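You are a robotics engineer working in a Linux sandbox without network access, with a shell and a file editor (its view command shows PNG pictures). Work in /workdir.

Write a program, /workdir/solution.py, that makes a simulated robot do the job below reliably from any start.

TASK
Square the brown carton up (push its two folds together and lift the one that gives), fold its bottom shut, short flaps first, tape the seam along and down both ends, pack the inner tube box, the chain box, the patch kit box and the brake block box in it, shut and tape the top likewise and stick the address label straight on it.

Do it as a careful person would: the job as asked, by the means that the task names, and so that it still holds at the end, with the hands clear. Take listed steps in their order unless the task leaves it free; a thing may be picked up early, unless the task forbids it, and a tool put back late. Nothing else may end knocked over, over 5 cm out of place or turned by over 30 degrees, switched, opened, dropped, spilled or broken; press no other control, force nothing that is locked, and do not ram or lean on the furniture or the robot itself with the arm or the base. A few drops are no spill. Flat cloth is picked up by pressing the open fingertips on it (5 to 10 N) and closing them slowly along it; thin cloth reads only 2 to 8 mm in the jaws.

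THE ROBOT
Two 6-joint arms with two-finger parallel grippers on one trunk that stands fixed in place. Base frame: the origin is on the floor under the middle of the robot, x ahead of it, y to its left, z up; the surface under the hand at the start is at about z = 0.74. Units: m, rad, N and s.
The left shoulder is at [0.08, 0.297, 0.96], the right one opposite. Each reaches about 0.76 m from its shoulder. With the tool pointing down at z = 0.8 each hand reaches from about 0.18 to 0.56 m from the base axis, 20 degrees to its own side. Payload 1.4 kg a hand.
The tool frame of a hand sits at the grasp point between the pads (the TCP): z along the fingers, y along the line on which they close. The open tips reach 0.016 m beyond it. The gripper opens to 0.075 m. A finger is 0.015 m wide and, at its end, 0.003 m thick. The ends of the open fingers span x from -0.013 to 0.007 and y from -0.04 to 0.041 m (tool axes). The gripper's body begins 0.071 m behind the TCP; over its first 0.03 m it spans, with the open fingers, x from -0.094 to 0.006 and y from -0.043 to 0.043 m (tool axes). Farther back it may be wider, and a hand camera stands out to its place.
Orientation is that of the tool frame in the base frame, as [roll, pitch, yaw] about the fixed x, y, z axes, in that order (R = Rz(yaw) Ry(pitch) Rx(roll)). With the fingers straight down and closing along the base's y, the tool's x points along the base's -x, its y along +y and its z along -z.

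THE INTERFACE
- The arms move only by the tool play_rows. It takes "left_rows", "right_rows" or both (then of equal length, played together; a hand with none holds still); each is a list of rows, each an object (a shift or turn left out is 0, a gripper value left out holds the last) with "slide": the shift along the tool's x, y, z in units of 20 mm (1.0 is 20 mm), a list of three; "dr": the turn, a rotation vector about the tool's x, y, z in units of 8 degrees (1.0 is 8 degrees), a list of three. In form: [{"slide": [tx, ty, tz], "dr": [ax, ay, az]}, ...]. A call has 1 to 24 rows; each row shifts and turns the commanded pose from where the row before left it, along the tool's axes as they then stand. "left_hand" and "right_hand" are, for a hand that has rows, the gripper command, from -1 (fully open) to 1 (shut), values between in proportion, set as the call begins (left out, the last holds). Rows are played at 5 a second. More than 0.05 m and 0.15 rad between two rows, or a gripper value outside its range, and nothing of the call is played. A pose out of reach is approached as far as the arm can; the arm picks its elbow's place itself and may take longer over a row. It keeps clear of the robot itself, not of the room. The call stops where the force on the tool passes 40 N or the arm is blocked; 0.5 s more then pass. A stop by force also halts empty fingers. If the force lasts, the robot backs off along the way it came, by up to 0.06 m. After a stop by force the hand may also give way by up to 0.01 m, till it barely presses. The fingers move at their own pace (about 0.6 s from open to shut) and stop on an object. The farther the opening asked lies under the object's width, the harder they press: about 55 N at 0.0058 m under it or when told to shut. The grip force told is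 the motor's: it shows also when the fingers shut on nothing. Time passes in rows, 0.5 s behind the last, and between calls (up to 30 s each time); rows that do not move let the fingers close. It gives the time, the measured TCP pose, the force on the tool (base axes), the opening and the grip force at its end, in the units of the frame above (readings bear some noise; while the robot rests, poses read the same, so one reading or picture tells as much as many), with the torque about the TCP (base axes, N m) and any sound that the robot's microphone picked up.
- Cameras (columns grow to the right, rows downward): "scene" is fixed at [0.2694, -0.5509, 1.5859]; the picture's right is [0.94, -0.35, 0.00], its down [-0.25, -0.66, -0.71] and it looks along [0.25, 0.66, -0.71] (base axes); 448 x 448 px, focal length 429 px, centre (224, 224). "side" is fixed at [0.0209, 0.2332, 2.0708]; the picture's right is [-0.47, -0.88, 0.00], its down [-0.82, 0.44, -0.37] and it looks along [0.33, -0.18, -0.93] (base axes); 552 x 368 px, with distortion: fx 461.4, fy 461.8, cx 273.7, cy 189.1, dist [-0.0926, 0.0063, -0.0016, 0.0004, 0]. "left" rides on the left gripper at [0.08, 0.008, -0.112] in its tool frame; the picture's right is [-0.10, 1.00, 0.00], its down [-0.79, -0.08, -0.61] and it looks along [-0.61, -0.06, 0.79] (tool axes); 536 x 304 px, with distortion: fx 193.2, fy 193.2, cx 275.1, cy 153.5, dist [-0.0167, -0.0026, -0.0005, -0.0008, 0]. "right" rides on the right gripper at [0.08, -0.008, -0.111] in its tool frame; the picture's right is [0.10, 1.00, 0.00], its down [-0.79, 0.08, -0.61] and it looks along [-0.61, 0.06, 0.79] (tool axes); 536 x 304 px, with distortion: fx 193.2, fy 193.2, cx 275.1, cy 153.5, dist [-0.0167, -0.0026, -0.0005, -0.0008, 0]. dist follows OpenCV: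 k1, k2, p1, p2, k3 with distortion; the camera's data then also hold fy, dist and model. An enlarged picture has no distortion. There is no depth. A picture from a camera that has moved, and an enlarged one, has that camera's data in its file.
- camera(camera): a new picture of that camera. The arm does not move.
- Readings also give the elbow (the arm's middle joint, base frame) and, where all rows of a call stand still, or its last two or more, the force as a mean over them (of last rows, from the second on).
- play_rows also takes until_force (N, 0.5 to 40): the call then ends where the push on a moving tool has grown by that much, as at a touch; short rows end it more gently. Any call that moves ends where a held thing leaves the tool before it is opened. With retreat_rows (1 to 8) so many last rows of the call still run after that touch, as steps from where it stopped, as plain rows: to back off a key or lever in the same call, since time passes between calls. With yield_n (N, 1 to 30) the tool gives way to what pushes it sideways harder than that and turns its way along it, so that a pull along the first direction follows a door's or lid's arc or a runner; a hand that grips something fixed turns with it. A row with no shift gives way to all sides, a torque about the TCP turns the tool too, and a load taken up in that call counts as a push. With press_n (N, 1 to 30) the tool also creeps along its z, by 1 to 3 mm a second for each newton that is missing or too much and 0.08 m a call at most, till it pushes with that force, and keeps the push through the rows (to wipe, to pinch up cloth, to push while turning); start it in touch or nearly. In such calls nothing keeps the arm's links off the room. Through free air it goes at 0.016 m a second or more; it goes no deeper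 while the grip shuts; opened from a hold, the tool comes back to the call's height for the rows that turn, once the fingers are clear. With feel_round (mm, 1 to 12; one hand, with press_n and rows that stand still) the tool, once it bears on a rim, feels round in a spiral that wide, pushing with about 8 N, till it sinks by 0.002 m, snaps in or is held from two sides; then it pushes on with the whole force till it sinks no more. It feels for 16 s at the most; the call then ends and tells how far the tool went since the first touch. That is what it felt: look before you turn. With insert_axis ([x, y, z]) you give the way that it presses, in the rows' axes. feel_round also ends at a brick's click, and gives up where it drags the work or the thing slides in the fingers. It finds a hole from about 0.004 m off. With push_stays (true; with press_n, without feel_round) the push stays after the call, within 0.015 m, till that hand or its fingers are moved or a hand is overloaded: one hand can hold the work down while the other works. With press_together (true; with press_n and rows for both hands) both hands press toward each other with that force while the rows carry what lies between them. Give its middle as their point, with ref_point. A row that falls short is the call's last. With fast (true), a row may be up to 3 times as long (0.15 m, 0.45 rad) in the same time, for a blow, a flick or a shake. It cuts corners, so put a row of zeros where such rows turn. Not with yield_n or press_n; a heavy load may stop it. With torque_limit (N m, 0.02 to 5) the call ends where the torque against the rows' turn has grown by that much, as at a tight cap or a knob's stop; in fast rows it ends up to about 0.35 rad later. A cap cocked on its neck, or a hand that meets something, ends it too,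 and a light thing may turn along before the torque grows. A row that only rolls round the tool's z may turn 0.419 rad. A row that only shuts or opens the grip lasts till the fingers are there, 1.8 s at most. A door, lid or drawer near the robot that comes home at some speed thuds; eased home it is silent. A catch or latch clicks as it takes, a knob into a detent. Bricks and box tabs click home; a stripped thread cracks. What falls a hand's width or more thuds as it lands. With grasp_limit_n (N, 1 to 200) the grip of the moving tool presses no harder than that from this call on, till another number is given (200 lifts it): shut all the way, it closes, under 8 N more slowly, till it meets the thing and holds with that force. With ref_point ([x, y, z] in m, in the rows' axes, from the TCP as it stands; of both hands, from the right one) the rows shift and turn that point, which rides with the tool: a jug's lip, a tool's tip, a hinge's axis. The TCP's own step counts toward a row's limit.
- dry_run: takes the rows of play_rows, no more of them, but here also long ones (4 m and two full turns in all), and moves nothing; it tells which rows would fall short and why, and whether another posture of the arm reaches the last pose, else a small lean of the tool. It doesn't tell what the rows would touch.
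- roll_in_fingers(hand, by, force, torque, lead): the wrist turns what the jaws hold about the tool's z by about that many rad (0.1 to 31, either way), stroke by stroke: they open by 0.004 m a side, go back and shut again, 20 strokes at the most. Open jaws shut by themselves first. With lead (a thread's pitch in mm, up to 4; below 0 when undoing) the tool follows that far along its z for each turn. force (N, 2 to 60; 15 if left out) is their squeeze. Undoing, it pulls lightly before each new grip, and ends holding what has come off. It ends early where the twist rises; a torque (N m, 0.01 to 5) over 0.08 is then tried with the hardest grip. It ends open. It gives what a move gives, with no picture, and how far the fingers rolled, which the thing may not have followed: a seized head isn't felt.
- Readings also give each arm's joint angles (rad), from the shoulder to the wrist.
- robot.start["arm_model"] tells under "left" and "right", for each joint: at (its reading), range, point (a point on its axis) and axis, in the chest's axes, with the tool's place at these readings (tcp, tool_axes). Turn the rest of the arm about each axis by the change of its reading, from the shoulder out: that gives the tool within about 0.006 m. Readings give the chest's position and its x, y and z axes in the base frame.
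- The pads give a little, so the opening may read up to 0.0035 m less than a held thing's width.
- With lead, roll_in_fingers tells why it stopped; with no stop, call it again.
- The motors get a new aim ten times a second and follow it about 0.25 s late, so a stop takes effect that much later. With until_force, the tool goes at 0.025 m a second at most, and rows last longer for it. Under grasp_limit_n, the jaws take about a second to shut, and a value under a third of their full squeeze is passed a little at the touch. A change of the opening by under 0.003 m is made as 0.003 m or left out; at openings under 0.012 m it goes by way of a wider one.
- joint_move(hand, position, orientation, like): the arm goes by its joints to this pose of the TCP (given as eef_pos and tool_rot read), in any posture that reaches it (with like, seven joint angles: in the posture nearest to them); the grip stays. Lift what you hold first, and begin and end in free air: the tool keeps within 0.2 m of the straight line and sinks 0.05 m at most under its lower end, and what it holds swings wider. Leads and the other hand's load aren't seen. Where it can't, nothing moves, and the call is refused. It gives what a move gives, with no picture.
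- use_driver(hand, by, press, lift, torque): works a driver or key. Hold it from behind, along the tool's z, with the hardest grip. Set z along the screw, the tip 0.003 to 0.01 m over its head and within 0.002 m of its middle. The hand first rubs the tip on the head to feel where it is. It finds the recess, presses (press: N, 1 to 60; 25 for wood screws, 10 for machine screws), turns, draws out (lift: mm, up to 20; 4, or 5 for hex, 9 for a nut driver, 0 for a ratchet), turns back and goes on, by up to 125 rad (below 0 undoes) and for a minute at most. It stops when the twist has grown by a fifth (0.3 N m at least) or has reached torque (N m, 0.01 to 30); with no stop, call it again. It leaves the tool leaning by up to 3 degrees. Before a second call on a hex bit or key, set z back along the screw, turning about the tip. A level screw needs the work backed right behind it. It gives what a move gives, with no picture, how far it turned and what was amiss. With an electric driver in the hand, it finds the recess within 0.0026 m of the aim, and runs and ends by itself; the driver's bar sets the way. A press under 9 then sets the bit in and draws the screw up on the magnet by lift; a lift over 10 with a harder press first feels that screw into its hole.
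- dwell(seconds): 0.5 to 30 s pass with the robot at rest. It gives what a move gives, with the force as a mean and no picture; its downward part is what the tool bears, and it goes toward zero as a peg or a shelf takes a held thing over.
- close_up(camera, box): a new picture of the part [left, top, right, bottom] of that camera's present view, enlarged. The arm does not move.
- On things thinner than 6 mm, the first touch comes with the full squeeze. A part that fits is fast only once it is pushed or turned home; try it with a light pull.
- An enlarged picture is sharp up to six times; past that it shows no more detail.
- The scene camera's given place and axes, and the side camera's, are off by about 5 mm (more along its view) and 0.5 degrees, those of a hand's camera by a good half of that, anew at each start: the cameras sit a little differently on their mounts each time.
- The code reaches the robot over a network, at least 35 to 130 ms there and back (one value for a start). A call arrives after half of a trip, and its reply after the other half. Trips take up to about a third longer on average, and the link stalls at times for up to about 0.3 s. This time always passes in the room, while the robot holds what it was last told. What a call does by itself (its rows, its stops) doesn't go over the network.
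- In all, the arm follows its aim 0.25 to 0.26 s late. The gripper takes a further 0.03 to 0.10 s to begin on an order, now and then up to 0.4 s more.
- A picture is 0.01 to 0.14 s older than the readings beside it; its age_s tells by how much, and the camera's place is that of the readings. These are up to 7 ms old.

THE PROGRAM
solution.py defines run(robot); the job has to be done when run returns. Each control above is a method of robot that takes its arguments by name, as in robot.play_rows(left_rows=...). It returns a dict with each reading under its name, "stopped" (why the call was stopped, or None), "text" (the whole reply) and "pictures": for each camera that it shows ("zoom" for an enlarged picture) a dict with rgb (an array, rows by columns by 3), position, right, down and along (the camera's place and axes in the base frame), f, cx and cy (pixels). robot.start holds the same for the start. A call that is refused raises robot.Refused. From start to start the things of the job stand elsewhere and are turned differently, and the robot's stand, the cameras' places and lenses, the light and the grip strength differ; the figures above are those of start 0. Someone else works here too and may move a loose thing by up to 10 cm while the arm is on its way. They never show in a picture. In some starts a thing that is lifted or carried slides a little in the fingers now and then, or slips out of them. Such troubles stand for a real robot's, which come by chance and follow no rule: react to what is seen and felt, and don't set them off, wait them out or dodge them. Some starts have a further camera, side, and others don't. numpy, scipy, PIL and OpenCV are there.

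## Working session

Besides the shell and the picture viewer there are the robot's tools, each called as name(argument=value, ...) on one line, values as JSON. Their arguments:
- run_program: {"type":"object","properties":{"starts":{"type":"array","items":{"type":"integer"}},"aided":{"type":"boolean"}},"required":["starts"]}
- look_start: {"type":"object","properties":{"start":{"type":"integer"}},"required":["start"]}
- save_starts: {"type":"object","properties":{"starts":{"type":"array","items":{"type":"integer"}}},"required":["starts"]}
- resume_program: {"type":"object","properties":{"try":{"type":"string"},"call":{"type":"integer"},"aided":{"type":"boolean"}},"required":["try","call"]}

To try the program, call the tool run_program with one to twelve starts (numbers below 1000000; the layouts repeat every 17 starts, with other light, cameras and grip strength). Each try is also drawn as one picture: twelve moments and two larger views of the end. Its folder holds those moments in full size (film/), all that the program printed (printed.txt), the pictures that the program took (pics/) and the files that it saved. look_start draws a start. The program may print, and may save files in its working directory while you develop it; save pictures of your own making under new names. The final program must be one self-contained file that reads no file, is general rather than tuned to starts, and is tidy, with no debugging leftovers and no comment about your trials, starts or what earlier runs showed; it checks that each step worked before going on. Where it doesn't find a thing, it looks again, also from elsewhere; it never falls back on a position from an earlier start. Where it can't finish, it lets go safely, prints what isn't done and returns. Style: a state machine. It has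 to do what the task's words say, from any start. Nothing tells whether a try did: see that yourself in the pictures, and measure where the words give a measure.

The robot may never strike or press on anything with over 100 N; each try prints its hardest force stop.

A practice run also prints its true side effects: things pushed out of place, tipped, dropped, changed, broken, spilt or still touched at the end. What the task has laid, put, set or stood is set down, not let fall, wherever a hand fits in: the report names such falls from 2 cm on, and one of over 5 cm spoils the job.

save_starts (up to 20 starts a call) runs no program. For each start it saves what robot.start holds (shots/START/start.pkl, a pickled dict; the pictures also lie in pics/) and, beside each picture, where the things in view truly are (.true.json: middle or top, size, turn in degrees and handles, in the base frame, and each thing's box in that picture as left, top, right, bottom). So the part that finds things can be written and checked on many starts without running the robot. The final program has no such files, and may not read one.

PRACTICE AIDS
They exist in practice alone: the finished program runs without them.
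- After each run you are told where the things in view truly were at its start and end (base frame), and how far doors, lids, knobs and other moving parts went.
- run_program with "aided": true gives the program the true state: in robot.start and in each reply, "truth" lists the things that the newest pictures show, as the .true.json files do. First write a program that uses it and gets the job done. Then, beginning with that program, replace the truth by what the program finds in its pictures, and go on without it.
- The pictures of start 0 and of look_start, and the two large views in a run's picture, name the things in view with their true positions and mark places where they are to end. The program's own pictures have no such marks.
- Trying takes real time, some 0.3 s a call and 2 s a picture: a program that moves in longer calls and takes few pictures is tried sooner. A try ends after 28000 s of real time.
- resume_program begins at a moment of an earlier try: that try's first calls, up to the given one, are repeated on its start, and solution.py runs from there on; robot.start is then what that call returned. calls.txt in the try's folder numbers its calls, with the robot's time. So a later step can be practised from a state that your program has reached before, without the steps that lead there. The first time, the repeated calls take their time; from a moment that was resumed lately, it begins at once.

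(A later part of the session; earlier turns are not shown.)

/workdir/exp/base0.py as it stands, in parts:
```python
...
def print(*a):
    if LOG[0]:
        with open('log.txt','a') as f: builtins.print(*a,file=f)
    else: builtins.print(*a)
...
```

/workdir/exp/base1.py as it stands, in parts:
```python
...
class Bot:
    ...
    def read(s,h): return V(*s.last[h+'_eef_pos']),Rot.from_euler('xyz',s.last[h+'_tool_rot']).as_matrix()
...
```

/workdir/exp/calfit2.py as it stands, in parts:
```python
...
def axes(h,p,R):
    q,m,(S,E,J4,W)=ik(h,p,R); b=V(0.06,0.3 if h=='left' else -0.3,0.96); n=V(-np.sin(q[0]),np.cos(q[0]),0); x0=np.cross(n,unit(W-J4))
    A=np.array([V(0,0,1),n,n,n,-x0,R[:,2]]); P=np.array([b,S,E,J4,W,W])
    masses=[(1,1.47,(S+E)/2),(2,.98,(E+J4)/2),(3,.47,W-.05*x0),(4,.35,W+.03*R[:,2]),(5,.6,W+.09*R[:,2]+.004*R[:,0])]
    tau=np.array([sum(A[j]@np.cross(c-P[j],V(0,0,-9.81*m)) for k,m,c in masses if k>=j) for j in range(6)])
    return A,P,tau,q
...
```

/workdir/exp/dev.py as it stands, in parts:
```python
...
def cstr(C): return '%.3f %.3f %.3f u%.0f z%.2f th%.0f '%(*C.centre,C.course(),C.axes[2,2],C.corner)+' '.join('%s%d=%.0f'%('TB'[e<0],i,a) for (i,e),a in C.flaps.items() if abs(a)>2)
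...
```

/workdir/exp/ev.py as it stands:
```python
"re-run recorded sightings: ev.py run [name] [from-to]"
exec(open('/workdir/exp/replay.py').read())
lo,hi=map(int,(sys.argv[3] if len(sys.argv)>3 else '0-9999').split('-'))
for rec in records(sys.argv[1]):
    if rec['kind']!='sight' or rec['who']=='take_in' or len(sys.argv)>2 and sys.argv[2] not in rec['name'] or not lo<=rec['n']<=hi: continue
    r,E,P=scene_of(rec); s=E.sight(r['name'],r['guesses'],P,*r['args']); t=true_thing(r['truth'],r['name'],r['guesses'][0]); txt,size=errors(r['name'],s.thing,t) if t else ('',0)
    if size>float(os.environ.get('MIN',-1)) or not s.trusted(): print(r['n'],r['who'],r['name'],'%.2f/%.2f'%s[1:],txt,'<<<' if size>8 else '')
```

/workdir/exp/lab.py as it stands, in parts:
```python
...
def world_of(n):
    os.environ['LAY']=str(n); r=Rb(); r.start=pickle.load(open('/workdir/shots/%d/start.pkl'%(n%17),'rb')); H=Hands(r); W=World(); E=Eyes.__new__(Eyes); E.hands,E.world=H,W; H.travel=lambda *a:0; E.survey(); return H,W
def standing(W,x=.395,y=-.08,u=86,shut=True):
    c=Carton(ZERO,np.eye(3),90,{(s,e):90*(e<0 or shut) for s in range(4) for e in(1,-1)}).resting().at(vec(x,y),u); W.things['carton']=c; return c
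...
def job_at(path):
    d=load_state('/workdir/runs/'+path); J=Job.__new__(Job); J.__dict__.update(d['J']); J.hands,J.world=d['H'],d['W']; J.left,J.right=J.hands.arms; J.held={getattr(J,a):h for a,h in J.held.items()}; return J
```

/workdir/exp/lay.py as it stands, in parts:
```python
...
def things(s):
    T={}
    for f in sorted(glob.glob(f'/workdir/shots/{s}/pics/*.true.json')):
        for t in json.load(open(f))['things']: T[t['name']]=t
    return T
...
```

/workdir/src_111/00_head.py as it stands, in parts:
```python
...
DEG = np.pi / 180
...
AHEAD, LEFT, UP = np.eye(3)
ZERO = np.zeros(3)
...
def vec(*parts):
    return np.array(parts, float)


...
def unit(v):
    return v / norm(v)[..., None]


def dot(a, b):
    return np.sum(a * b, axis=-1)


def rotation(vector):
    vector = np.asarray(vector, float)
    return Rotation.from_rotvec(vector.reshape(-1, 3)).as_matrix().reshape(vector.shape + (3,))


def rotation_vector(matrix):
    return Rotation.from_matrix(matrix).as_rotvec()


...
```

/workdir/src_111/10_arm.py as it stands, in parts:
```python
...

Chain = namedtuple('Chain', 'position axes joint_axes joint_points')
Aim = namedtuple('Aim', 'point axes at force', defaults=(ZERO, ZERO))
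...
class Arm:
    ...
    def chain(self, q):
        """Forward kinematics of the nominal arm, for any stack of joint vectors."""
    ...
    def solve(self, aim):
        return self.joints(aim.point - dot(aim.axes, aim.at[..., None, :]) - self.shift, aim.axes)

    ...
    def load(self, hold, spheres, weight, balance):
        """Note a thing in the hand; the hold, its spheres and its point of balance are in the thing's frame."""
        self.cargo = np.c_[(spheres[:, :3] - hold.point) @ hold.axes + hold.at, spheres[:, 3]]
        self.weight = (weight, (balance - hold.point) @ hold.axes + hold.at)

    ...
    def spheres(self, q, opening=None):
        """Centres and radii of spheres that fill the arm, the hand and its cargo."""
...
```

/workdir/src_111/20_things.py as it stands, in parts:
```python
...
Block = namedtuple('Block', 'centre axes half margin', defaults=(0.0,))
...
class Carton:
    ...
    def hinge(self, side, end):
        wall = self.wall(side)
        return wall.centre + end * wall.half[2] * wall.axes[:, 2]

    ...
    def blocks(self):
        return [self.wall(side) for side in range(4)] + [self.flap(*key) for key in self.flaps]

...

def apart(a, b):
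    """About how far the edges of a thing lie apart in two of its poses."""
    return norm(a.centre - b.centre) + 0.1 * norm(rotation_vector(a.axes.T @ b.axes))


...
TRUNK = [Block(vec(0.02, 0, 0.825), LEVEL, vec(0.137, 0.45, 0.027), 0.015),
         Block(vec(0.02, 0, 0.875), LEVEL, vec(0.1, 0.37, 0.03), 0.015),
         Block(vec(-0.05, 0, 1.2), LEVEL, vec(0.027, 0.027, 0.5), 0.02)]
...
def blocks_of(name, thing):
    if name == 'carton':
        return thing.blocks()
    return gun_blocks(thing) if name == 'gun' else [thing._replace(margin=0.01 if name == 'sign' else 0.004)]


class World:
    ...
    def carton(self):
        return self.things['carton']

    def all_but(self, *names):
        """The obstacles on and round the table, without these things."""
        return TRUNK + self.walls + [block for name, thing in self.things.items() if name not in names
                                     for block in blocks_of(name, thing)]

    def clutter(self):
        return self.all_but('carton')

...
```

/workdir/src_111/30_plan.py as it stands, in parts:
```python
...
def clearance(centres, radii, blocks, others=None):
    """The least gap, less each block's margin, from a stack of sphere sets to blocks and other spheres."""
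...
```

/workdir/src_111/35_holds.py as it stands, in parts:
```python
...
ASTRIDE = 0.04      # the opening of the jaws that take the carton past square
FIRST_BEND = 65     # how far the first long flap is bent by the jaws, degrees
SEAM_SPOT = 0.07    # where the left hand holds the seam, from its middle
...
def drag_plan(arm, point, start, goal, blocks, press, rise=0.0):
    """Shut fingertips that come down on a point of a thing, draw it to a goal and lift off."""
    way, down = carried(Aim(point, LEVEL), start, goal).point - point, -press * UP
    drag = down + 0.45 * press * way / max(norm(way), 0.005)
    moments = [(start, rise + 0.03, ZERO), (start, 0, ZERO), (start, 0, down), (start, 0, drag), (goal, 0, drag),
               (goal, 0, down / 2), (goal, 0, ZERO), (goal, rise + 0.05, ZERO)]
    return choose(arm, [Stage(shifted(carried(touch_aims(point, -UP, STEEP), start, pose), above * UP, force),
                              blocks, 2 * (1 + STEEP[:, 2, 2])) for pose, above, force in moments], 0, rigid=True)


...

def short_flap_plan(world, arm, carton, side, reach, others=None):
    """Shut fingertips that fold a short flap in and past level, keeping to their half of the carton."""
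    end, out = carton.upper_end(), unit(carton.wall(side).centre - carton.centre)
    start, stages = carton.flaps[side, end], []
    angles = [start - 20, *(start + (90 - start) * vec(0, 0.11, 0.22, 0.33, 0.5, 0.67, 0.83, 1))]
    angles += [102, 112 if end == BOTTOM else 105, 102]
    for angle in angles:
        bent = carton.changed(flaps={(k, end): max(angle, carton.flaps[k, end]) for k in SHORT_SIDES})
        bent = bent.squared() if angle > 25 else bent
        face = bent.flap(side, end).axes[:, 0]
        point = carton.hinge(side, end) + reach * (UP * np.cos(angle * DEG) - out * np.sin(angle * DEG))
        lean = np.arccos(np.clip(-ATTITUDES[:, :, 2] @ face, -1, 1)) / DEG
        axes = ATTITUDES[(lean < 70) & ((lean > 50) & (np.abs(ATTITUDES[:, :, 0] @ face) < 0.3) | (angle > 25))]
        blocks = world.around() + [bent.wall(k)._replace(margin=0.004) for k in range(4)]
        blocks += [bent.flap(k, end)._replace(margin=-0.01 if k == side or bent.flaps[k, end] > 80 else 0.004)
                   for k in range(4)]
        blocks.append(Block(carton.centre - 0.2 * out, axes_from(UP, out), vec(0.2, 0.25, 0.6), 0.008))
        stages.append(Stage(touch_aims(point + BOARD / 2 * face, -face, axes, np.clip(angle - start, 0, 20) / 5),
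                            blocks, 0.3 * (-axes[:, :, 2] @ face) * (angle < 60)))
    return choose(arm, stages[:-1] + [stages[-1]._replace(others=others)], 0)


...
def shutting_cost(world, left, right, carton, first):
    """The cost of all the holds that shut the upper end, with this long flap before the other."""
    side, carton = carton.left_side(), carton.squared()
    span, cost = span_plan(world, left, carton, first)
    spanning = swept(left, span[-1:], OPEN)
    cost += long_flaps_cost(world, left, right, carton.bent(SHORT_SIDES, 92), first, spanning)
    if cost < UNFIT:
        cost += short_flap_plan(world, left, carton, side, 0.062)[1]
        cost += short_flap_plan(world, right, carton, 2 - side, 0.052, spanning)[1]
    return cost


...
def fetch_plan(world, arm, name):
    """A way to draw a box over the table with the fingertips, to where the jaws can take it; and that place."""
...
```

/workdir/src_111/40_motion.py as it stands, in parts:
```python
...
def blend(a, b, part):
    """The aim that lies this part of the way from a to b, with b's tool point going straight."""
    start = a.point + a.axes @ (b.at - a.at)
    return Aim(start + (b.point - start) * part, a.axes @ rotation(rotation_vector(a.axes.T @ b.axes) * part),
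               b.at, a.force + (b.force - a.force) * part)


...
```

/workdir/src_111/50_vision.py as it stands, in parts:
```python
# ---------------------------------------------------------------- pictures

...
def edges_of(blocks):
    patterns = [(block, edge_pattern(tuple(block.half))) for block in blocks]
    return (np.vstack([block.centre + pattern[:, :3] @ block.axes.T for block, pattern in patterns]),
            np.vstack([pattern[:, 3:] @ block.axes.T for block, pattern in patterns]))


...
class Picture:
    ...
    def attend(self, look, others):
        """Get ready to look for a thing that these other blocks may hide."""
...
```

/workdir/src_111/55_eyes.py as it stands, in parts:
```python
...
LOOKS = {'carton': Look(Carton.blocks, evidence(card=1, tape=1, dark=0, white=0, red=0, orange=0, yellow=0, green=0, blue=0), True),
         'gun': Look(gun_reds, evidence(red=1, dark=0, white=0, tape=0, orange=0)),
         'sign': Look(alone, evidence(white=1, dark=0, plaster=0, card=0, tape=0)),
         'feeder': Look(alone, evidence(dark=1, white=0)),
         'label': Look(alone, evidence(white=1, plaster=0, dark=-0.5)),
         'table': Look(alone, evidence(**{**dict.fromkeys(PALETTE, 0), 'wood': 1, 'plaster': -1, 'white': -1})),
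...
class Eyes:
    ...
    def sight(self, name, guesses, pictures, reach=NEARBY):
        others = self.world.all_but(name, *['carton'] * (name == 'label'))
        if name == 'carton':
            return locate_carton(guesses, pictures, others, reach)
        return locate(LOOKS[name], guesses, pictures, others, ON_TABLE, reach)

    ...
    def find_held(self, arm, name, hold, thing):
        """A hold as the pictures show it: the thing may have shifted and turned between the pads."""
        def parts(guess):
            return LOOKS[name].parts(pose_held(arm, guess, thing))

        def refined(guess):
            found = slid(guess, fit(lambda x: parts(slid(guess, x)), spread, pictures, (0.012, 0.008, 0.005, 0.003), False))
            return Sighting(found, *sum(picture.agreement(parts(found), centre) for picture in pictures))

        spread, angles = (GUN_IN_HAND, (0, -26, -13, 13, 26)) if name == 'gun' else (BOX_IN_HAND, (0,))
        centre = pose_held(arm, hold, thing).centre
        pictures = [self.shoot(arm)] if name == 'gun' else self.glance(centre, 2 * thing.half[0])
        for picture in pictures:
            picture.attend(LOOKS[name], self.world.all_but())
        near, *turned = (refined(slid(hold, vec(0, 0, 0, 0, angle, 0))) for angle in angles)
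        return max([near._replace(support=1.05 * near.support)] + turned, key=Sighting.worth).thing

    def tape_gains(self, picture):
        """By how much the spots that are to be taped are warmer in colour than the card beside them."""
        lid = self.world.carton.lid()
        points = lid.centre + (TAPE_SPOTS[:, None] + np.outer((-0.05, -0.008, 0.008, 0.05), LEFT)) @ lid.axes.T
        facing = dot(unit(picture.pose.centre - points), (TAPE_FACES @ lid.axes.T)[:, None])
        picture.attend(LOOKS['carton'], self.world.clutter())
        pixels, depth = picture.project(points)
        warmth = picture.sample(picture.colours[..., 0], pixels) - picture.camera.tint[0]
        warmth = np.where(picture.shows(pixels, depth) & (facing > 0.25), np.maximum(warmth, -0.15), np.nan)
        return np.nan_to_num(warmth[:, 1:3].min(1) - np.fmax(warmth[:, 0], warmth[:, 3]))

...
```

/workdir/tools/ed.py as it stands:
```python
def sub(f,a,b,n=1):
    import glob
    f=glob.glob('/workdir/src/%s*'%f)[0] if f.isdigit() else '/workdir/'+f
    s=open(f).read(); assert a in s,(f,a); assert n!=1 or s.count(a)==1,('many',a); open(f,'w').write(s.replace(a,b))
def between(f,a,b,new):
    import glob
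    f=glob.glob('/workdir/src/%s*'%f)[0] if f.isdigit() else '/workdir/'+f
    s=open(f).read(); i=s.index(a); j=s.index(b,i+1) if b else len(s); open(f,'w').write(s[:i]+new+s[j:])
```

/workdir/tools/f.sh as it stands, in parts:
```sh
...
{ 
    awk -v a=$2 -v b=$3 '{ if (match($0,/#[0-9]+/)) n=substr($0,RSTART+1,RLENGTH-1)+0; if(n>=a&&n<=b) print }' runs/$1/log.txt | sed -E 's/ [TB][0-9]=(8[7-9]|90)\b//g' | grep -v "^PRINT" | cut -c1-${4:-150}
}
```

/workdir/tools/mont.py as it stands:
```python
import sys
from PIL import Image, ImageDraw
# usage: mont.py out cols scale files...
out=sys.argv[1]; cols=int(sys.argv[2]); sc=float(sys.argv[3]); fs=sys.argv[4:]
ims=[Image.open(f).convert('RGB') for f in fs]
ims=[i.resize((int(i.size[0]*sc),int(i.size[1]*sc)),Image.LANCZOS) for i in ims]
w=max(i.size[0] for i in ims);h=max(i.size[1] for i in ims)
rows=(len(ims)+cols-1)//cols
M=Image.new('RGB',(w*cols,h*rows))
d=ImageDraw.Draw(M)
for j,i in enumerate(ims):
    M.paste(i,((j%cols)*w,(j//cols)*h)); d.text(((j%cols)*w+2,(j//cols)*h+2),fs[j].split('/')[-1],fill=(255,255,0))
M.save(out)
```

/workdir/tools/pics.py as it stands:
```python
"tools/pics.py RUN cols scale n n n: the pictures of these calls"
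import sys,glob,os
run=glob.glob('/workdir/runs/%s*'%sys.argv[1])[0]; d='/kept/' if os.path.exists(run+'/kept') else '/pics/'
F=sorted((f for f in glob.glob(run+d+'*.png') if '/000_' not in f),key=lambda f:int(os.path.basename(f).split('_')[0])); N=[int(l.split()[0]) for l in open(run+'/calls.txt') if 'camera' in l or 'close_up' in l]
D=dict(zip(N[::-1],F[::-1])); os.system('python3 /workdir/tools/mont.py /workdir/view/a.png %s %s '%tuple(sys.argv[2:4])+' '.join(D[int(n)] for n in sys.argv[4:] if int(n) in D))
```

View /workdir/view/a.png

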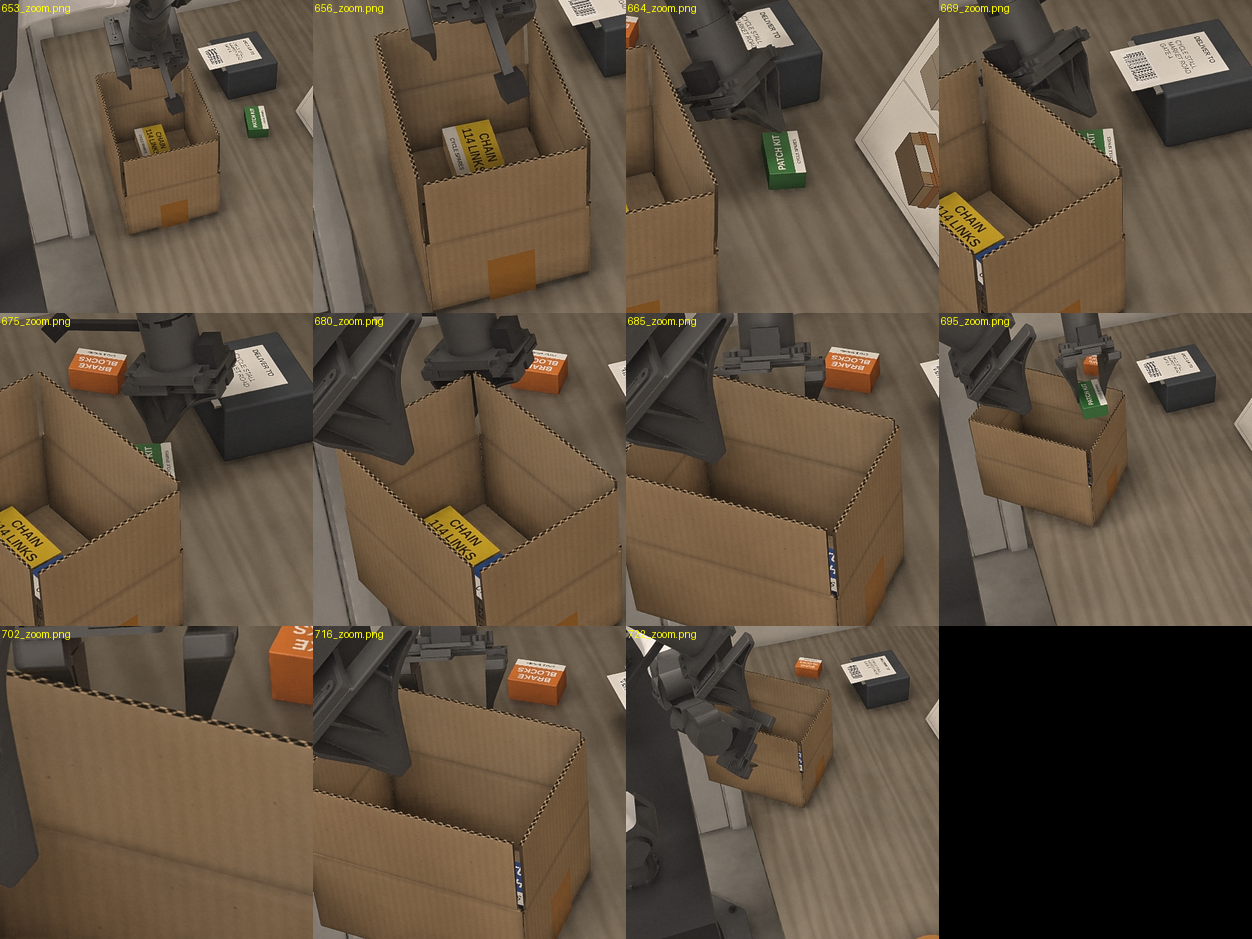

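```bash
cd /workdir; sed -n 330,520p src/35_holds.py; cat exp/lab.py
```

```text
def with_gun(arm, hold):
    loaded = copy(arm)
    loaded.load(hold, GUN_SPHERES, GUN_WEIGHT, ROLL)
    loaded.opening = 0.02
    return loaded


def taping_plan(world, left, right, lid, holds):
    """A hold on the gun and its slope at the far wall, low enough for the left arm to reach over it."""
    options, blocks = [], world.around()
    for hold in holds:
        loaded = with_gun(right, hold)
        start = way_cost(loaded, [roller_aim(hold, lid, *place) for place in [TAPE_BEFORE] + TAPE_UP + TAPE_CLIMB[:4] + TAPE_OVER], blocks)
        for slope in range(-10, 36, 5) if start < UNFIT else (20,):
            way = [roller_aim(hold, lid, *place) for place in tape_along(slope) + tape_round(slope) + tape_down(slope) + TAPE_OFF]
            options.append(((hold, slope, swept(loaded, way[3:-3])), start + way_cost(loaded, way, blocks) + 0.02 * abs(slope)))
    return search(options, lambda option: (option[:2], brace_plan(world, left, lid, option[2])[1]), 2.5)


TAPING_HOLDS = [gun_hold(lean, True) for lean in range(-12, 13, 3)]
GUN_HOLDS = [gun_hold(lean, False) for lean in (0, 10, 20, 30, 40)] + TAPING_HOLDS
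GUN_JAWS = 0.055


def grasp_costs(arm, holds, thing, blocks, opening):
    """The cost of each hold on a thing that lies on the table, with the way down to it."""
    return np.max([posture_costs(arm, Stage(shifted(placed(holds, thing), above * UP), blocks), opening)[1]
                   for above in (0, 0.07)], 0)


def gun_costs(world, arm, gun, holds):
    return grasp_costs(arm, stack(holds), gun, world.all_but('gun'), GUN_JAWS)


def gun_aside(world, arm, gun):
    """A place for the gun well to the right and across the arm, where it can be gripped the other way round."""
    here, options = gun_costs(world, arm, gun, GUN_HOLDS), []
    for distance, direction, across in zip(*grid(np.arange(0.33, 0.5, 0.03), range(-70, -10, 5), (70, 82, 94))):
        axes = turn(UP, direction + across)
        centre = arm.base + distance * heading(direction) - axes @ HANDLE
        place = gun._replace(centre=vec(*centre[:2], gun.centre[2]), axes=axes)
        centres, radii = place.centre + GUN_SPHERES[:, :3] @ axes.T, GUN_SPHERES[:, 3]
        if centres[:, 0].min() > world.table_edge + 0.02 and clearance(centres, radii, world.all_but('gun')) > 0.025:
            cost = np.min(here + gun_costs(world, arm, place, GUN_HOLDS)) + gun_costs(world, arm, place, TAPING_HOLDS).mean()
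            options.append((place, cost + 60 * max(centres[:, 1].max() + 0.54, 0) + 3 * apart(place, gun)))
    return best_of(options or [(gun, 0)], 'lay the gun ready')


def box_holds(half):
    """Holds on a box, in its own frame, with the camera on either side."""
    lean, along, about = grid(np.arange(-40, 41, 4), np.linspace(-1, 1, 5) * (half[0] / 3 + 0.002), (0, 180))
    return Aim(np.outer(along, AHEAD) + (half[2] - 0.017) * UP, turn(UP, about) @ turn(LEFT, lean) @ DOWN, TIP)


def jaws_for(box):
    return min(OPEN, 2 * box.half[1] + 0.024)


def hold_costs(arm, box, blocks):
    """The cost of each hold on a box that lies on the table."""
    holds = box_holds(box.half)
    return 40 * np.abs(holds.point[:, 0]) + grasp_costs(arm, holds, box, blocks, jaws_for(box))


def way_in(arm, laid, floor):
    """Aims that bring a held box from over the standing flaps down to where it is laid."""
    def at_height(height):
        return shifted(laid, (TABLE + height - laid.point[..., 2:]) * UP)

    return [shifted(at_height(0.225), 0.05 * arm.side * floor.axes[:, 0]), at_height(0.15), shifted(laid, FEEL_FROM * UP), laid]


def slot_costs(world, arm, carton, name, holds=None, brush=0.0):
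    """For each hold on a box, the cost of laying it in its place, if the hand may brush the carton by so much."""
    holds, names, arm = holds or box_holds(SLOTS[name].half), list(SLOTS), copy(arm)
    arm.unload()
    about = turn(UP, 180 * (holds.axes[:, 0, 0] * arm.side < 0))
    laid = placed(Aim(SLOTS[name].centre + dot(about, holds.point[:, None]), about @ holds.axes, TIP), carton.floor())
    blocks = world.all_but('carton', *names) + [block._replace(margin=-brush) for block in carton.blocks()]
    blocks += [moved(SLOTS[k], ORIGIN, carton.floor()) for k in names[:names.index(name)]]
    return 2 * np.max([posture_costs(arm, Stage(aims, blocks), 2 * SLOTS[name].half[1] + 0.008)[1]
                       for aims in way_in(arm, laid, carton.floor())], 0)


def packer_of(arms, name):
    """Between the standing flaps a hand fits only when it leans, so each hand packs the far half of the carton."""
    return arms[int(SLOTS[name].centre[0] > 0)]


def pack_plan(world, arms, name):
    """The arm and the hold to take a box with; and a better place on the table, if it cannot go straight in."""
    box, packer, blocks = world.things[name], packer_of(arms, name), [TABLE_TOP] + world.all_but(name)
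    inside, here = slot_costs(world, packer, world.carton, name), {arm: hold_costs(arm, box, blocks) for arm in arms}
    options = [(packer, None, here[packer] + inside)]
    for x, y, course in zip(*grid(np.arange(0.24, 0.5, 0.04), np.arange(0.08, 0.34, 0.04), range(0, 180, 30))):
        pose = box._replace(centre=vec(x, y, box.centre[2]), axes=turn(UP, course))
        if options[0][2].min() > 10 and x > world.table_edge + 0.06 and clearance(corners_of(pose), 0, blocks[1:]) > 0.02:
            after = 6 + np.min(hold_costs(packer, pose, blocks) + inside)
            options += [(arm, way_round, after + here[arm] + hold_costs(arm, way_round, blocks))
                        for arm in arms if after + here[arm].min() < min(option[2].min() for option in options)
                        for way_round in (pose, pose._replace(axes=turn(UP, course + 180)))]
    arm, place, costs = min(options, key=lambda option: option[2].min())
    return (arm, pick(box_holds(box.half), costs.argmin()), place), costs.min()


def fetch_plan(world, arm, name):
    """A way to draw a box over the table with the fingertips, to where the jaws can take it; and that place."""
    box, blocks, options = world.things[name], world.all_but(name), []
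    for distance, direction in zip(*grid((0.04, 0.07, 0.1, 0.14), range(0, 360, 20))):
        way = distance * heading(direction)
        goal = box._replace(centre=box.centre + way)
        gap = clearance(np.vstack([corners_of(box) + way * part for part in (0.4, 0.7, 1)]), 0, blocks)
        if goal.centre[0] > world.table_edge + 0.07:
            cost = hold_costs(arm, goal, blocks + [TABLE_TOP]).min() / 2 + 30 * norm(goal.centre - arm.base)
            options.append((goal, cost + 1000 * max(0.01 - gap, 0)))

    def rate(goal):
        way, cost = drag_plan(arm, box.centre + box.half[2] * UP, box, goal, blocks, 3.5)
        return (way, goal), cost

    return search(options, rate, 1)


def free_place(world, arm, name, hold, home):
    """A free place on the table for a held thing, as near to where it came from as can be."""
    places = [home._replace(centre=home.centre + vec(x, y, 0)) for x, y in zip(*grid(*[np.arange(-0.12, 0.13, 0.04)] * 2))]
    return best_of([(place, 50 * apart(place, home) + UNFIT * (place.centre[0] < min(home.centre[0], world.table_edge + 0.07))
                     + way_cost(arm, [placed(hold, place), shifted(placed(hold, place), 0.07 * UP)], world.all_but()))
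                    for place in places], f'put the {name} down')


# Places of the fingertips that hold the label, as (along the label, over it, how far the fingers point down).
LABEL_DOWN = [(0.027, 0.08, 25), (0.027, 0.055, 25), (0.012, 0.035, 28), (0.004, 0.018, 30), (0.002, 0.006, 33)]
LABEL_AWAY = [(0.002, 0.01, 33), (-0.033, 0.02, 33), (-0.1, 0.06, 33)]


def label_hold(slant):
    """A hold on the label's free end, in its own frame, with the fingers at a slant to its length."""
    return Aim(np.multiply.outer(-0.041 - 0.00013 * np.abs(slant), AHEAD), axes_from(heading(slant), -LEFT), TIP)


def label_aim(label, hold, along, height, pitch):
    point = hold.point + np.multiply.outer(along, AHEAD) + np.multiply.outer(height, UP)
    return placed(Aim(point, turn(LEFT, pitch) @ hold.axes, TIP), label)


def label_place(carton):
    """The label in the middle of the nearer flap, with its long side along the seam."""
    return moved(Block(WIDTH / 4 * LEFT, turn(UP, 180), LABEL_HALF), ORIGIN, carton.lid())


def dab_plan(world, arm, label, along, others=None):
    """Shut fingertips that come down on a part of the label, press it and lift off."""
    point = label.centre + along * label.axes[:, 0]
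    return choose(arm, [Stage(touch_aims(point + above * UP, -UP, STEEP, force), world.around(), 2 * (1 + STEEP[:, 2, 2]), others)
                        for above, force in ((0.03, 0), (0, 0), (0, 6), (0, 0), (0.03, 0))], 0, rigid=True)


def laying_plan(world, arms, carton, hold):
    """The way on which the left hand lays the label, with room for the right one to hold it down."""
    (left, right), label = map(copy, arms), label_place(carton)
    left.unload()
    way = [label_aim(label, hold, *place) for place in LABEL_DOWN + LABEL_AWAY]
    blocks = world.around() + [block._replace(margin=-0.005) for block in carton.bent(range(4), 90).blocks()]
    return way, way_cost(left, way, blocks, 0) + dab_plan(world, right, label, 0.035, swept(left, way[4:5], 0))[1]


def peeling_plan(world, arms, carton):
    """A hold with which the label can also be laid, and the way that takes it off the feeder."""
    label, options = world.things['label'], []
    blocks = [TABLE_TOP, world.things['feeder']._replace(margin=-0.008)] + world.all_but('label', 'feeder', 'carton')
    pitch, rise = grid((10, 15, 20, 25, 30, 35), (27, 50, 75))
    for slant in range(-30, 31, 10):
        places = (-0.035, 0), (0, 0), (-0.11 * np.cos(rise * DEG), 0.11 * np.sin(rise * DEG))
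        way, cost = choose(arms[0], [Stage(label_aim(label, label_hold(slant), *place, pitch), blocks + carton.blocks(),
                                           np.abs(pitch - 25) / 20 + rise / 100) for place in places], 0.02, rigid=True)
        options.append(((label_hold(slant), way), cost + abs(slant - 10) / 20))
    return search(options, lambda option: (option, laying_plan(world, arms, carton, option[0])[1]), 3)


def can_work(world, arms, carton, boxes, shut, limit):
    """Whether the work that is left to do on the standing carton can be done where it stands."""
    (left, right), carton = arms, carton.squared().bent(range(4), 0)
    steps = [lambda name=name: slot_costs(world, packer_of(arms, name), carton, name).min() for name in boxes]
    if shut and 'label' in world.things:
        steps += [lambda: peeling_plan(world, arms, carton.bent(range(4), 90))[1]]
    if not shut:
        steps += [lambda: taping_plan(world, left, right, carton.lid(), TAPING_HOLDS)[1],
                  lambda: min(shutting_cost(world, left, right, carton, first) for first in LONG_SIDES)]
    return all(step() < limit for step in steps)
exec(open('/workdir/exp/replay.py').read())
mock_eyes(); MOCK=True
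def world_of(n):
    os.environ['LAY']=str(n); r=Rb(); r.start=pickle.load(open('/workdir/shots/%d/start.pkl'%(n%17),'rb')); H=Hands(r); W=World(); E=Eyes.__new__(Eyes); E.hands,E.world=H,W; H.travel=lambda *a:0; E.survey(); return H,W
def standing(W,x=.395,y=-.08,u=86,shut=True):
    c=Carton(ZERO,np.eye(3),90,{(s,e):90*(e<0 or shut) for s in range(4) for e in(1,-1)}).resting().at(vec(x,y),u); W.things['carton']=c; return c
exec(open('/workdir/exp/why.py').read()); log=print
def job_at(path):
    d=load_state('/workdir/runs/'+path); J=Job.__new__(Job); J.__dict__.update(d['J']); J.hands,J.world=d['H'],d['W']; J.left,J.right=J.hands.arms; J.held={getattr(J,a):h for a,h in J.held.items()}; return J
```

```bash
cd /workdir; export OMP_NUM_THREADS=1; python3 - <<'EOF'
exec(open('exp/lab.py').read())
J=job_at('111_start113/state607.pkl'); W=J.world; L=J.left
print(cstr(W.carton))
(way,goal),cost=fetch_plan(W,L,'patch kit box'); print(cost,goal.centre)
B=W.carton.blocks()
for t in np.linspace(0,1,8):
    a=blend(way[3],way[4],t); c,r=L.spheres(L.solve(a),0)
    g=[clearance(c[i:i+1],r[i:i+1],B) for i in range(len(r))]; print('%.2f'%t,'%.0f'%(min(g)*1e3),np.argmin(g),len(r))
EOF
grep -n "^#60[0-9]\|^#61[0-9]" runs/111_start113/log.txt | cut -c1-150
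```

```text
0.398 -0.082 0.792 u87 z1.00 th90 B0=90 B1=90 T2=-2 B2=90 B3=90
50.278257607493885 [0.512 0.079 0.752]
0.00 11 22 50
0.14 -5 22 50
0.29 -20 22 50
0.43 -14 22 50
0.57 -20 23 50
0.71 -19 23 50
0.86 -10 23 50
1.00 2 23 50
122:#604 pack carton 0.404 -0.086 0.792 u88 z1.00 th89 B0=90 B1=90 B2=90 B3=90 | off 2 slr 2.32/0.10 1s -6 +3 +0 yaw-0.4 th+1  
123:#606 pack chain box [ 0.422 -0.021  0.762] 87 | off 22 sr 0.55/0.08 0s +11 +3 +0 yaw-0.8 <<<<12
126:#614 fetch_box patch kit box [ 0.622 -0.01   0.752] -105 | off 4 slr 0.54/0.04 0s -4 +1 +0 yaw-0.7 
127:#619 fetch_box patch kit box [0.516 0.078 0.752] -105 | off 6 slr 0.67/0.02 0s -4 -1 +0 yaw-1.1 
```

```bash
cd /workdir/tools; python3 - <<'EOF'
from ed import *
sub('35','''    moments = [(start, rise + 0.03, ZERO), (start, 0, ZERO), (start, 0, down), (start, 0, drag), (goal, 0, drag),
               (goal, 0, down / 2), (goal, 0, ZERO), (goal, rise + 0.05, ZERO)]
''','''    moments = [(start, rise + 0.03, ZERO), (start, 0, ZERO), (start, 0, down)]
    moments += [(between(start, goal, part), 0, drag) for part in np.linspace(0, 1, 6)]
    moments += [(goal, 0, down / 2), (goal, 0, ZERO), (goal, rise + 0.05, ZERO)]
''')
sub('20','''def apart(a, b):''','''def between(a, b, part):
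    """The pose that lies this part of the way from one pose to another."""
    return Block(a.centre + (b.centre - a.centre) * part, a.axes @ rotation(rotation_vector(a.axes.T @ b.axes) * part), ZERO)


def apart(a, b):''')
sub('35','def short_flap_plan(world, arm, carton, side, reach, others=None):','def short_flap_plan(world, arm, carton, side, others=None):')
sub('35','carton.hinge(side, end) + reach * (UP','carton.hinge(side, end) + FLAP_LEVER * (UP')
sub('35','''FIRST_BEND = 65 ''','''FLAP_LEVER = 0.052  # how far from its hinge a short flap is pushed; alike on both sides, or the carton slides
FIRST_BEND = 65 ''')
sub('35','carton, side, 0.062)','carton, side)'); sub('35','2 - side, 0.052, spanning)','2 - side, spanning)')
sub('60','carton, side, 0.062)','carton, side)'); sub('60','2 - side, 0.052, spanning)','2 - side, spanning)')
EOF
cd ..; export OMP_NUM_THREADS=1; python3 - <<'EOF'
exec(open('exp/lab.py').read())
for n in range(17):
    H,W=world_of(n); c=standing(W); cam=vec(*H.robot.start['pictures']['scene']['position']); pts=edges_of(c.blocks())[0][::5]; R=H.right; out=[]
    for q in [(0,-25,80,80,0,0),(-30,-25,80,80,0,0),(-60,-25,80,80,0,0),(25,-25,80,80,0,0),(0,-55,110,80,0,0),(0,-70,130,75,0,0)]:
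        C,r=R.spheres(vec(*q)*DEG); d=unit(pts-cam); al=d@(C-cam).T; hid=(dot(C-cam,C-cam)-al**2<(r+.005)**2).any(1); out.append('%3.0f'%(hid.mean()*100))
    print(n,cam.round(2),*out)
for q in [(0,-25,80,80,0,0),(0,-55,110,80,0,0),(0,-70,130,75,0,0)]: print(R.chain(vec(*q)*DEG).position.round(2),clearance(*R.spheres(vec(*q)*DEG),TRUNK))
EOF
```

```text
0 [ 0.27 -0.55  1.59]   2   0   0   0   0   0
1 [ 0.49 -0.53  1.54]   0   0   0   0   0   0
2 [ 0.71 -0.47  1.46]   0   0   0   0   0   0
3 [ 0.2  -0.75  1.4 ]   0   1   4   0   0   0
4 [ 0.69 -0.5   1.57]   0   0   0   0   0   0
5 [ 0.76 -0.57  1.44]   0   0   0   0   0   0
6 [ 0.52 -0.68  1.37]   0   0   0   0   0   0
7 [ 0.3  -0.49  1.6 ]   0   0   0   0   0   0
8 [ 0.17 -0.62  1.51]  12  81  45   0   0   0
9 [ 0.31 -0.65  1.51]   0   0   0   0   0   0
10 [ 0.69 -0.61  1.42]   0   0   0   0   0   0
11 [ 0.32 -0.79  1.38]   0   0   0   0   0   0
12 [ 0.62 -0.37  1.6 ]   0   0   0   0   0   0
13 [ 0.13 -0.74  1.47]   0  29  33   0   0   0
14 [ 0.29 -0.67  1.49]   0   0   0   0   0   0
15 [ 0.4  -0.75  1.44]   0   0   0   0   0   0
16 [ 0.09 -0.65  1.36]   0  19  36   0   0   0
[ 0.27 -0.3   1.19] 0.09795181155204773
[ 0.17 -0.3   1.1 ] 0.06281535029411316
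[ 0.15 -0.3   1.02] 0.038363021612167356
```

```bash
cd /workdir; export OMP_NUM_THREADS=1; python3 - <<'EOF'
exec(open('exp/lab.py').read())
H,W=world_of(11); c=standing(W); pts=edges_of(c.blocks())[0][::5]; R=H.right
Q=[(0,-25,80,80,0,0),(25,-25,80,80,0,0),(0,-40,95,80,0,0),(0,-45,110,70,0,0),(20,-45,110,70,0,0),(0,-55,110,80,0,0)]
cams=[vec(*json.load(open(f))['position']) for f in sorted(glob.glob('runs/1[01]*_start1??/*/000_scene.json')+glob.glob('shots/*/pics/*scene.json'))]
cams=np.unique(np.round(cams,3),axis=0); print(len(cams),cams.min(0),cams.max(0))
for cam in cams:
    out=[]
    for q in Q:
        C,r=R.spheres(vec(*q)*DEG); d=unit(pts-cam); al=d@(C-cam).T; hid=(dot(C-cam,C-cam)-al**2<(r+.005)**2).any(1); out.append(hid.mean()*100)
    if max(out)>0: print(cam.round(2),np.round(out))
for q in Q: print(q,R.chain(vec(*q)*DEG).position.round(2),clearance(*R.spheres(vec(*q)*DEG),TRUNK).round(3))
EOF
ls runs/111_start113/*/ | grep 000_; python3 -c "
import json,glob
for f in glob.glob('/workdir/runs/111_start113/*/*scene.json')[:1]: print(json.load(open(f))['position'])"
```

```text
28 [ 0.053 -0.969  1.364] [ 0.757 -0.348  1.705]
[ 0.05 -0.93  1.55] [0. 0. 0. 3. 0. 0.]
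[ 0.09 -0.65  1.36] [ 0.  0.  0. 15.  0.  0.]
[ 0.13 -0.74  1.47] [0. 0. 0. 7. 0. 0.]
[ 0.17 -0.62  1.51] [24.  0.  0. 10.  0.  0.]
(0, -25, 80, 80, 0, 0) [ 0.27 -0.3   1.19] 0.105
(25, -25, 80, 80, 0, 0) [ 0.25 -0.21  1.19] 0.105
(0, -40, 95, 80, 0, 0) [ 0.22 -0.3   1.15] 0.09
(0, -45, 110, 70, 0, 0) [ 0.23 -0.3   1.1 ] 0.084
(20, -45, 110, 70, 0, 0) [ 0.22 -0.24  1.1 ] 0.084
(0, -55, 110, 80, 0, 0) [ 0.17 -0.3   1.1 ] 0.069
000_left.json
000_left.png
000_right.json
000_right.png
000_scene.json
000_scene.png
000_side.json
000_side.png
000_left.json
000_left.png
000_right.json
000_right.png
000_scene.json
000_scene.png
000_side.json
000_side.png
[0.1963, -0.9693, 1.7049]
```

```bash
cd /workdir; sed -n '194,216p;231,242p;290,304p' runs/111_start113/log.txt | sed -E 's/ [TB][0-9]=(8[7-9]|90)\b//g' | cut -c1-250; python3 tools/pics.py 111_start113 4 0.7 $(grep "close_up" runs/111_start113/calls.txt | awk '{if($1>966&&$1<970 || $1>1012&&$1<1020 || $1>1254&&$1<1260) printf "%s ",$1}')
```

```text
=== #965 tape_far_end t=1716 cpu=170 
#969 tape_far_end carton 0.404 -0.080 0.792 u84 z1.00 th88 | off 11 sl 0.22/0.01 0s -13 +9 +0 yaw-1.2 th+2  <<<<18
PRINT tape_far_end: the carton is not to be seen
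TROUBLE the carton is not to be seen #969 ['tape_far_end:2466', 'find:1841']
l [0.263 0.305 1.186] err [-4  0 -1] dq [ 0.1  0.9 -1.4  1.3  0.7 -0.4] F [-1.5  0.8  1.4] w 0.0448
r [ 0.398 -0.085  0.858] err [1 6 1] dq [ 0.2  0.7 -1.5  4.2 -0.4 -0. ] F [-1.   0.6 -3.7] w 0.0217
=== #969 take_stock t=1724 cpu=171 
   #972 None ['heard: snap']
#974 held gun slid [2. 1. 2.] [0.1 2.4 0.3] -6 -3 +1 yaw-0.1 tilt-0.1 | -8 -3 +1 yaw+0.1 tilt+2.0 |
   felt 15.7
#993 put_down gun [ 0.429 -0.608  0.769] 21 | off 4 sr 0.75/0.01 0s -9 -2 +0 yaw-0.3 <<<<10
#1012 take_stock carton 0.404 -0.080 0.792 u84 z1.00 th88 | off 2 lslr 9.45/0.13 1s -7 +3 +0 yaw-0.1 th+0  
#1012 take_stock gun [ 0.422 -0.601  0.769] 16 | off 17 lslr 1.09/0.01 0s  
=== #1012 check_tape t=1811 cpu=175 
#1014 check_tape carton 0.404 -0.080 0.792 u84 z1.00 th88 | off 7 sl 0.40/0.01 0s -12 +7 +0 yaw-0.4 th+0  <<<<15
   gains #1015 scene .............................
   gains #1018 left ...........----------....---2
   gains #1020 left .........................----
   gains #1023 left .........................----
   gains #1027 right 544444444-----------.5555....
   gains #1029 right 555555553----------..6655....
   gains #1034 right 5555555554---------..........
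=== #1036 hold_seam t=1878 cpu=180 
=== #1085 tape_far_end t=1948 cpu=185 
#1089 tape_far_end carton 0.404 -0.080 0.792 u84 z1.00 th88 | off 10 sl 0.26/0.00 0s -12 +9 +0 yaw-0.8 th+1  <<<<16
   #1090 None ['heard: rip, rip, rip']
   #1091 None ['heard: rip, rip']
   roll #1091 [ 0.085  0.012 30.     0.5   -4.   ] [78.  2.  9.]
#1097 tape_far_end carton 0.404 -0.080 0.792 u84 z1.00 th88 | off 11 sl 1.69/0.01 0s -5 +2 +0 yaw-0.2 th+0  
   roll #1099 [ 0.108  0.012 30.     0.5   -4.   ] [99.  1.  8.]
   #1100 None ['right hand out of reach, approached as far as the arm can: row 7 (row 7: the arm would meet the other arm; short by 0.004 m and 0.017 rad)', 'heard: rip']
PRINT tape_far_end: a move was cut short: right hand out of reach, approached as far as the arm can: row 7 (row 7: the arm would meet the other arm; short by 0.004 m and 0.017 rad)
TROUBLE a move was cut short: right hand out of reach, approached as far as the arm can: row 7 (row 7: the arm would meet the other arm; short by 0.004 m and 0.017 rad) #1102 ['tape_far_end:2476', '_roll:2906', 'roll:2418', 'move:1293']
l [ 0.356 -0.055  0.859] err [0 0 0] dq [ 0.1  0.   0.  -0.  -0.   0.1] F [0.1 0.1 0. ] w 0.0000
r [0.42  0.146 0.998] err [0 0 0] dq [0. 0. 0. 0. 0. 0.] F [-0.   0.1 -2. ] w 0.0217
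=== #1254 check_tape t=2306 cpu=206 
#1258 check_tape carton 0.404 -0.080 0.792 u84 z1.00 th88 | off 9 sl 0.43/0.01 0s -13 +7 +0 yaw-0.4 th-0  <<<<15
   gains #1259 scene .............................
   gains #1262 left .....---------1223333....3223
   gains #1264 left 233334444444445455555....3434
   gains #1268 left .......65555566555555....4434
   gains #1273 right 44444444444443333333-5555....
=== #1275 return_gun t=2366 cpu=208 
#1282 take_gun gun [ 0.428 -0.609  0.769] 22 | off 3 sr 2.03/0.00 0s -9 -2 +0 yaw-0.2 <<<<10
#1290 held gun slid [ 1.  2. -0.] [ 0.2 -1.   0.4] -8 +0 +2 yaw-0.9 tilt-0.5 | -7 -1 +0 yaw-0.4 tilt+0.3 |
   felt 16.9
#1307 put_down gun [ 0.484 -0.489  0.769] 4 | off 5 sr 2.05/0.01 0s -10 -3 +0 yaw-0.6 <<<<12
=== #1307 take_label t=2400 cpu=209 
#1310 take_label carton 0.404 -0.080 0.792 u84 z1.00 th88 | off 2 sl 0.34/0.01 0s -11 +8 +0 yaw-0.6 th+2  <<<<15
#1317 take_label label [0.617 0.132 0.815] -2 | off 7 slr 0.90/0.00 0s -8 -8 +0 yaw-1.8 <<<<14
```

View /workdir/view/a.png

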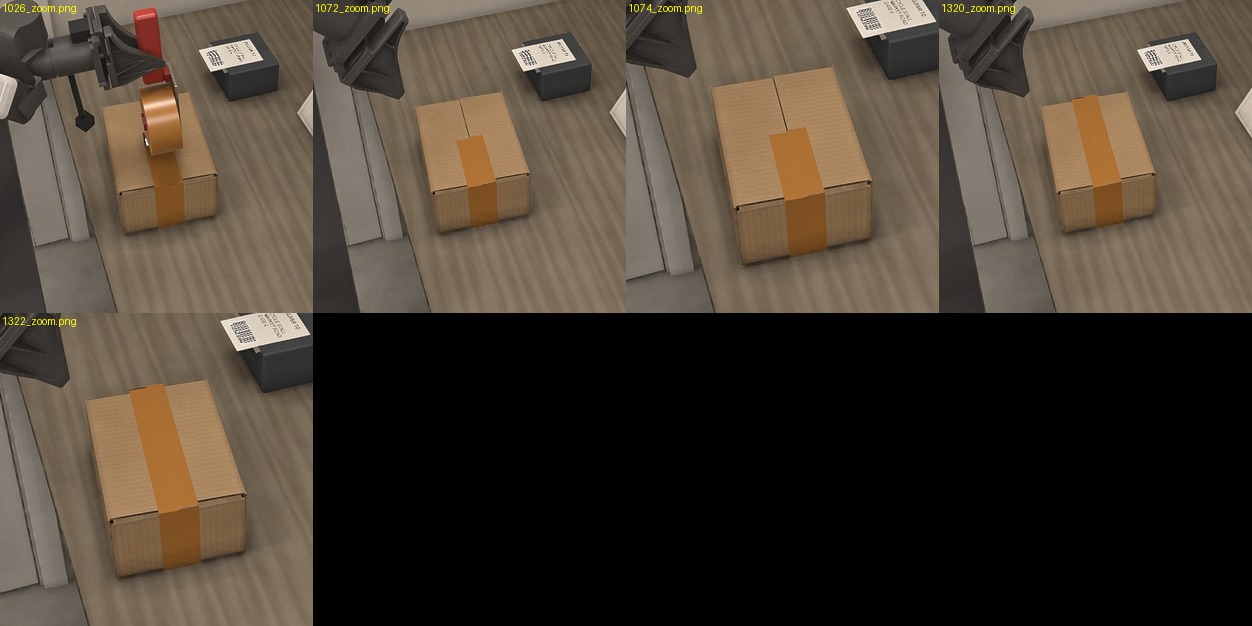

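```bash
cd /workdir/tools; python3 - <<'EOF'
from ed import *
sub('20','''    def all_but(self, *names):
        """The obstacles on and round the table, without these things."""
        return TRUNK + self.walls + [block for name, thing in self.things.items() if name not in names
                                     for block in blocks_of(name, thing)]
''','''    def screens(self, *names):
        """What may hide these things from a camera."""
        return TRUNK + [block for name, thing in self.things.items() if name not in names for block in blocks_of(name, thing)]

    def all_but(self, *names):
        """The obstacles on and round the table, without these things."""
        return self.walls + self.screens(*names)
''')
sub('55',"others = self.world.all_but(name, *['carton']","others = self.world.screens(name, *['carton']")
sub('55',"picture.attend(LOOKS[name], self.world.all_but())","picture.attend(LOOKS[name], self.world.screens())")
sub('55',"picture.attend(LOOKS['carton'], self.world.clutter())","picture.attend(LOOKS['carton'], self.world.screens('carton'))")
EOF
cd ..; export OMP_NUM_THREADS=1; grep -n "attend(" src/*.py | cut -c1-140; time MIN=10 python3 exp/ev.py 111_start113 | cut -c1-130
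```

```text
src/50_vision.py:119:    def attend(self, look, others):
src/55_eyes.py:92:        picture.attend(look, others)
src/55_eyes.py:235:            picture.attend(LOOKS['table'], self.world.carton.blocks() + TRUNK)
src/55_eyes.py:293:            picture.attend(LOOKS[name], self.world.screens())
src/55_eyes.py:302:        picture.attend(LOOKS['carton'], self.world.screens('carton'))
54 take_gun gun 2.29/0.03 -10 -3 +0 yaw-0.3 <<<
73 put_down gun 2.04/0.00 -10 -2 +0 yaw+0.2 <<<
118 squeeze_folds carton 6.01/0.11 -7 -2 +10 yaw-0.1 th-4  <<<
203 fold_short_flaps carton 4.57/0.12 +34 +16 -1 yaw-19.6 th+2 B0+27 B1+13 B2+95 T3+4 <<<
213 fold_short_flaps carton 6.94/0.05 -5 +0 -1 yaw-0.8 th+1 B0+57 B1+22 B2+102 B3+5 <<<
236 take_stock carton 19.05/1.04 -15 +8 -1 yaw-5.8 th+1 T1-4 B2+49 <<<
236 take_stock inner tube box 0.11/0.13 -4 +2 +0 yaw-0.9 
266 fold_short_flaps carton 5.97/0.42 -6 -11 -16 yaw-2.3 th+1 B0+11 B1-4 T2-3 B2-3 B3+4 <<<
288 take_stock chain box 1.44/0.06 -5 +9 +0 yaw+1.2 <<<
288 take_stock patch kit box 1.05/0.13 -9 +0 +0 yaw-1.0 <<<
399 take_gun gun 0.40/0.01 -10 -4 +0 yaw+0.1 <<<
463 put_down gun 0.49/0.00 -11 -2 +0 yaw+0.2 <<<
502 carry carton 5.73/0.11 -5 -1 +2 yaw-3.3 th-0 T2-3 T3+4 <<<
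606 pack chain box 0.85/0.16 +11 +2 +0 yaw-0.7 <<<
614 fetch_box patch kit box 1.13/0.10 -6 +0 +0 yaw-4.7 <<<
645 pack carton 3.28/0.33 -25 -7 +0 yaw-40.5 th+1 T0-4 T2+3 T3-9 <<<
664 put_down patch kit box 0.65/0.92 -4 +1 +0 yaw-1.5 
685 take_stock carton 9.74/3.16 -43 +23 +0 yaw+26.8 th+2 T2-6 T3-7 <<<
685 take_stock patch kit box 0.00/0.00 -6 -70 +0 yaw+59.3 <<<
729 carry carton 7.38/0.09 -6 +1 +0 yaw-0.8 th+0 T3-11 <<<
948 take_gun gun 0.93/0.42 -10 -3 +0 yaw+0.2 <<<
993 put_down gun 0.75/0.01 -9 -2 +0 yaw-0.3 <<<
1127 put_down gun 0.75/0.01 -11 -4 +0 yaw-0.5 <<<
1191 take_gun gun 0.55/0.09 -9 -3 +0 yaw-0.2 <<<
1254 put_down gun 0.62/0.00 -12 -4 +0 yaw-0.2 <<<
1307 put_down gun 2.24/0.02 -11 -2 +0 yaw-0.2 <<<
1325 take_label label 0.00/0.38 +120 -34 -22 yaw-2.7 <<<
real	1m5.442s
user	1m3.795s
sys	0m2.400s
```

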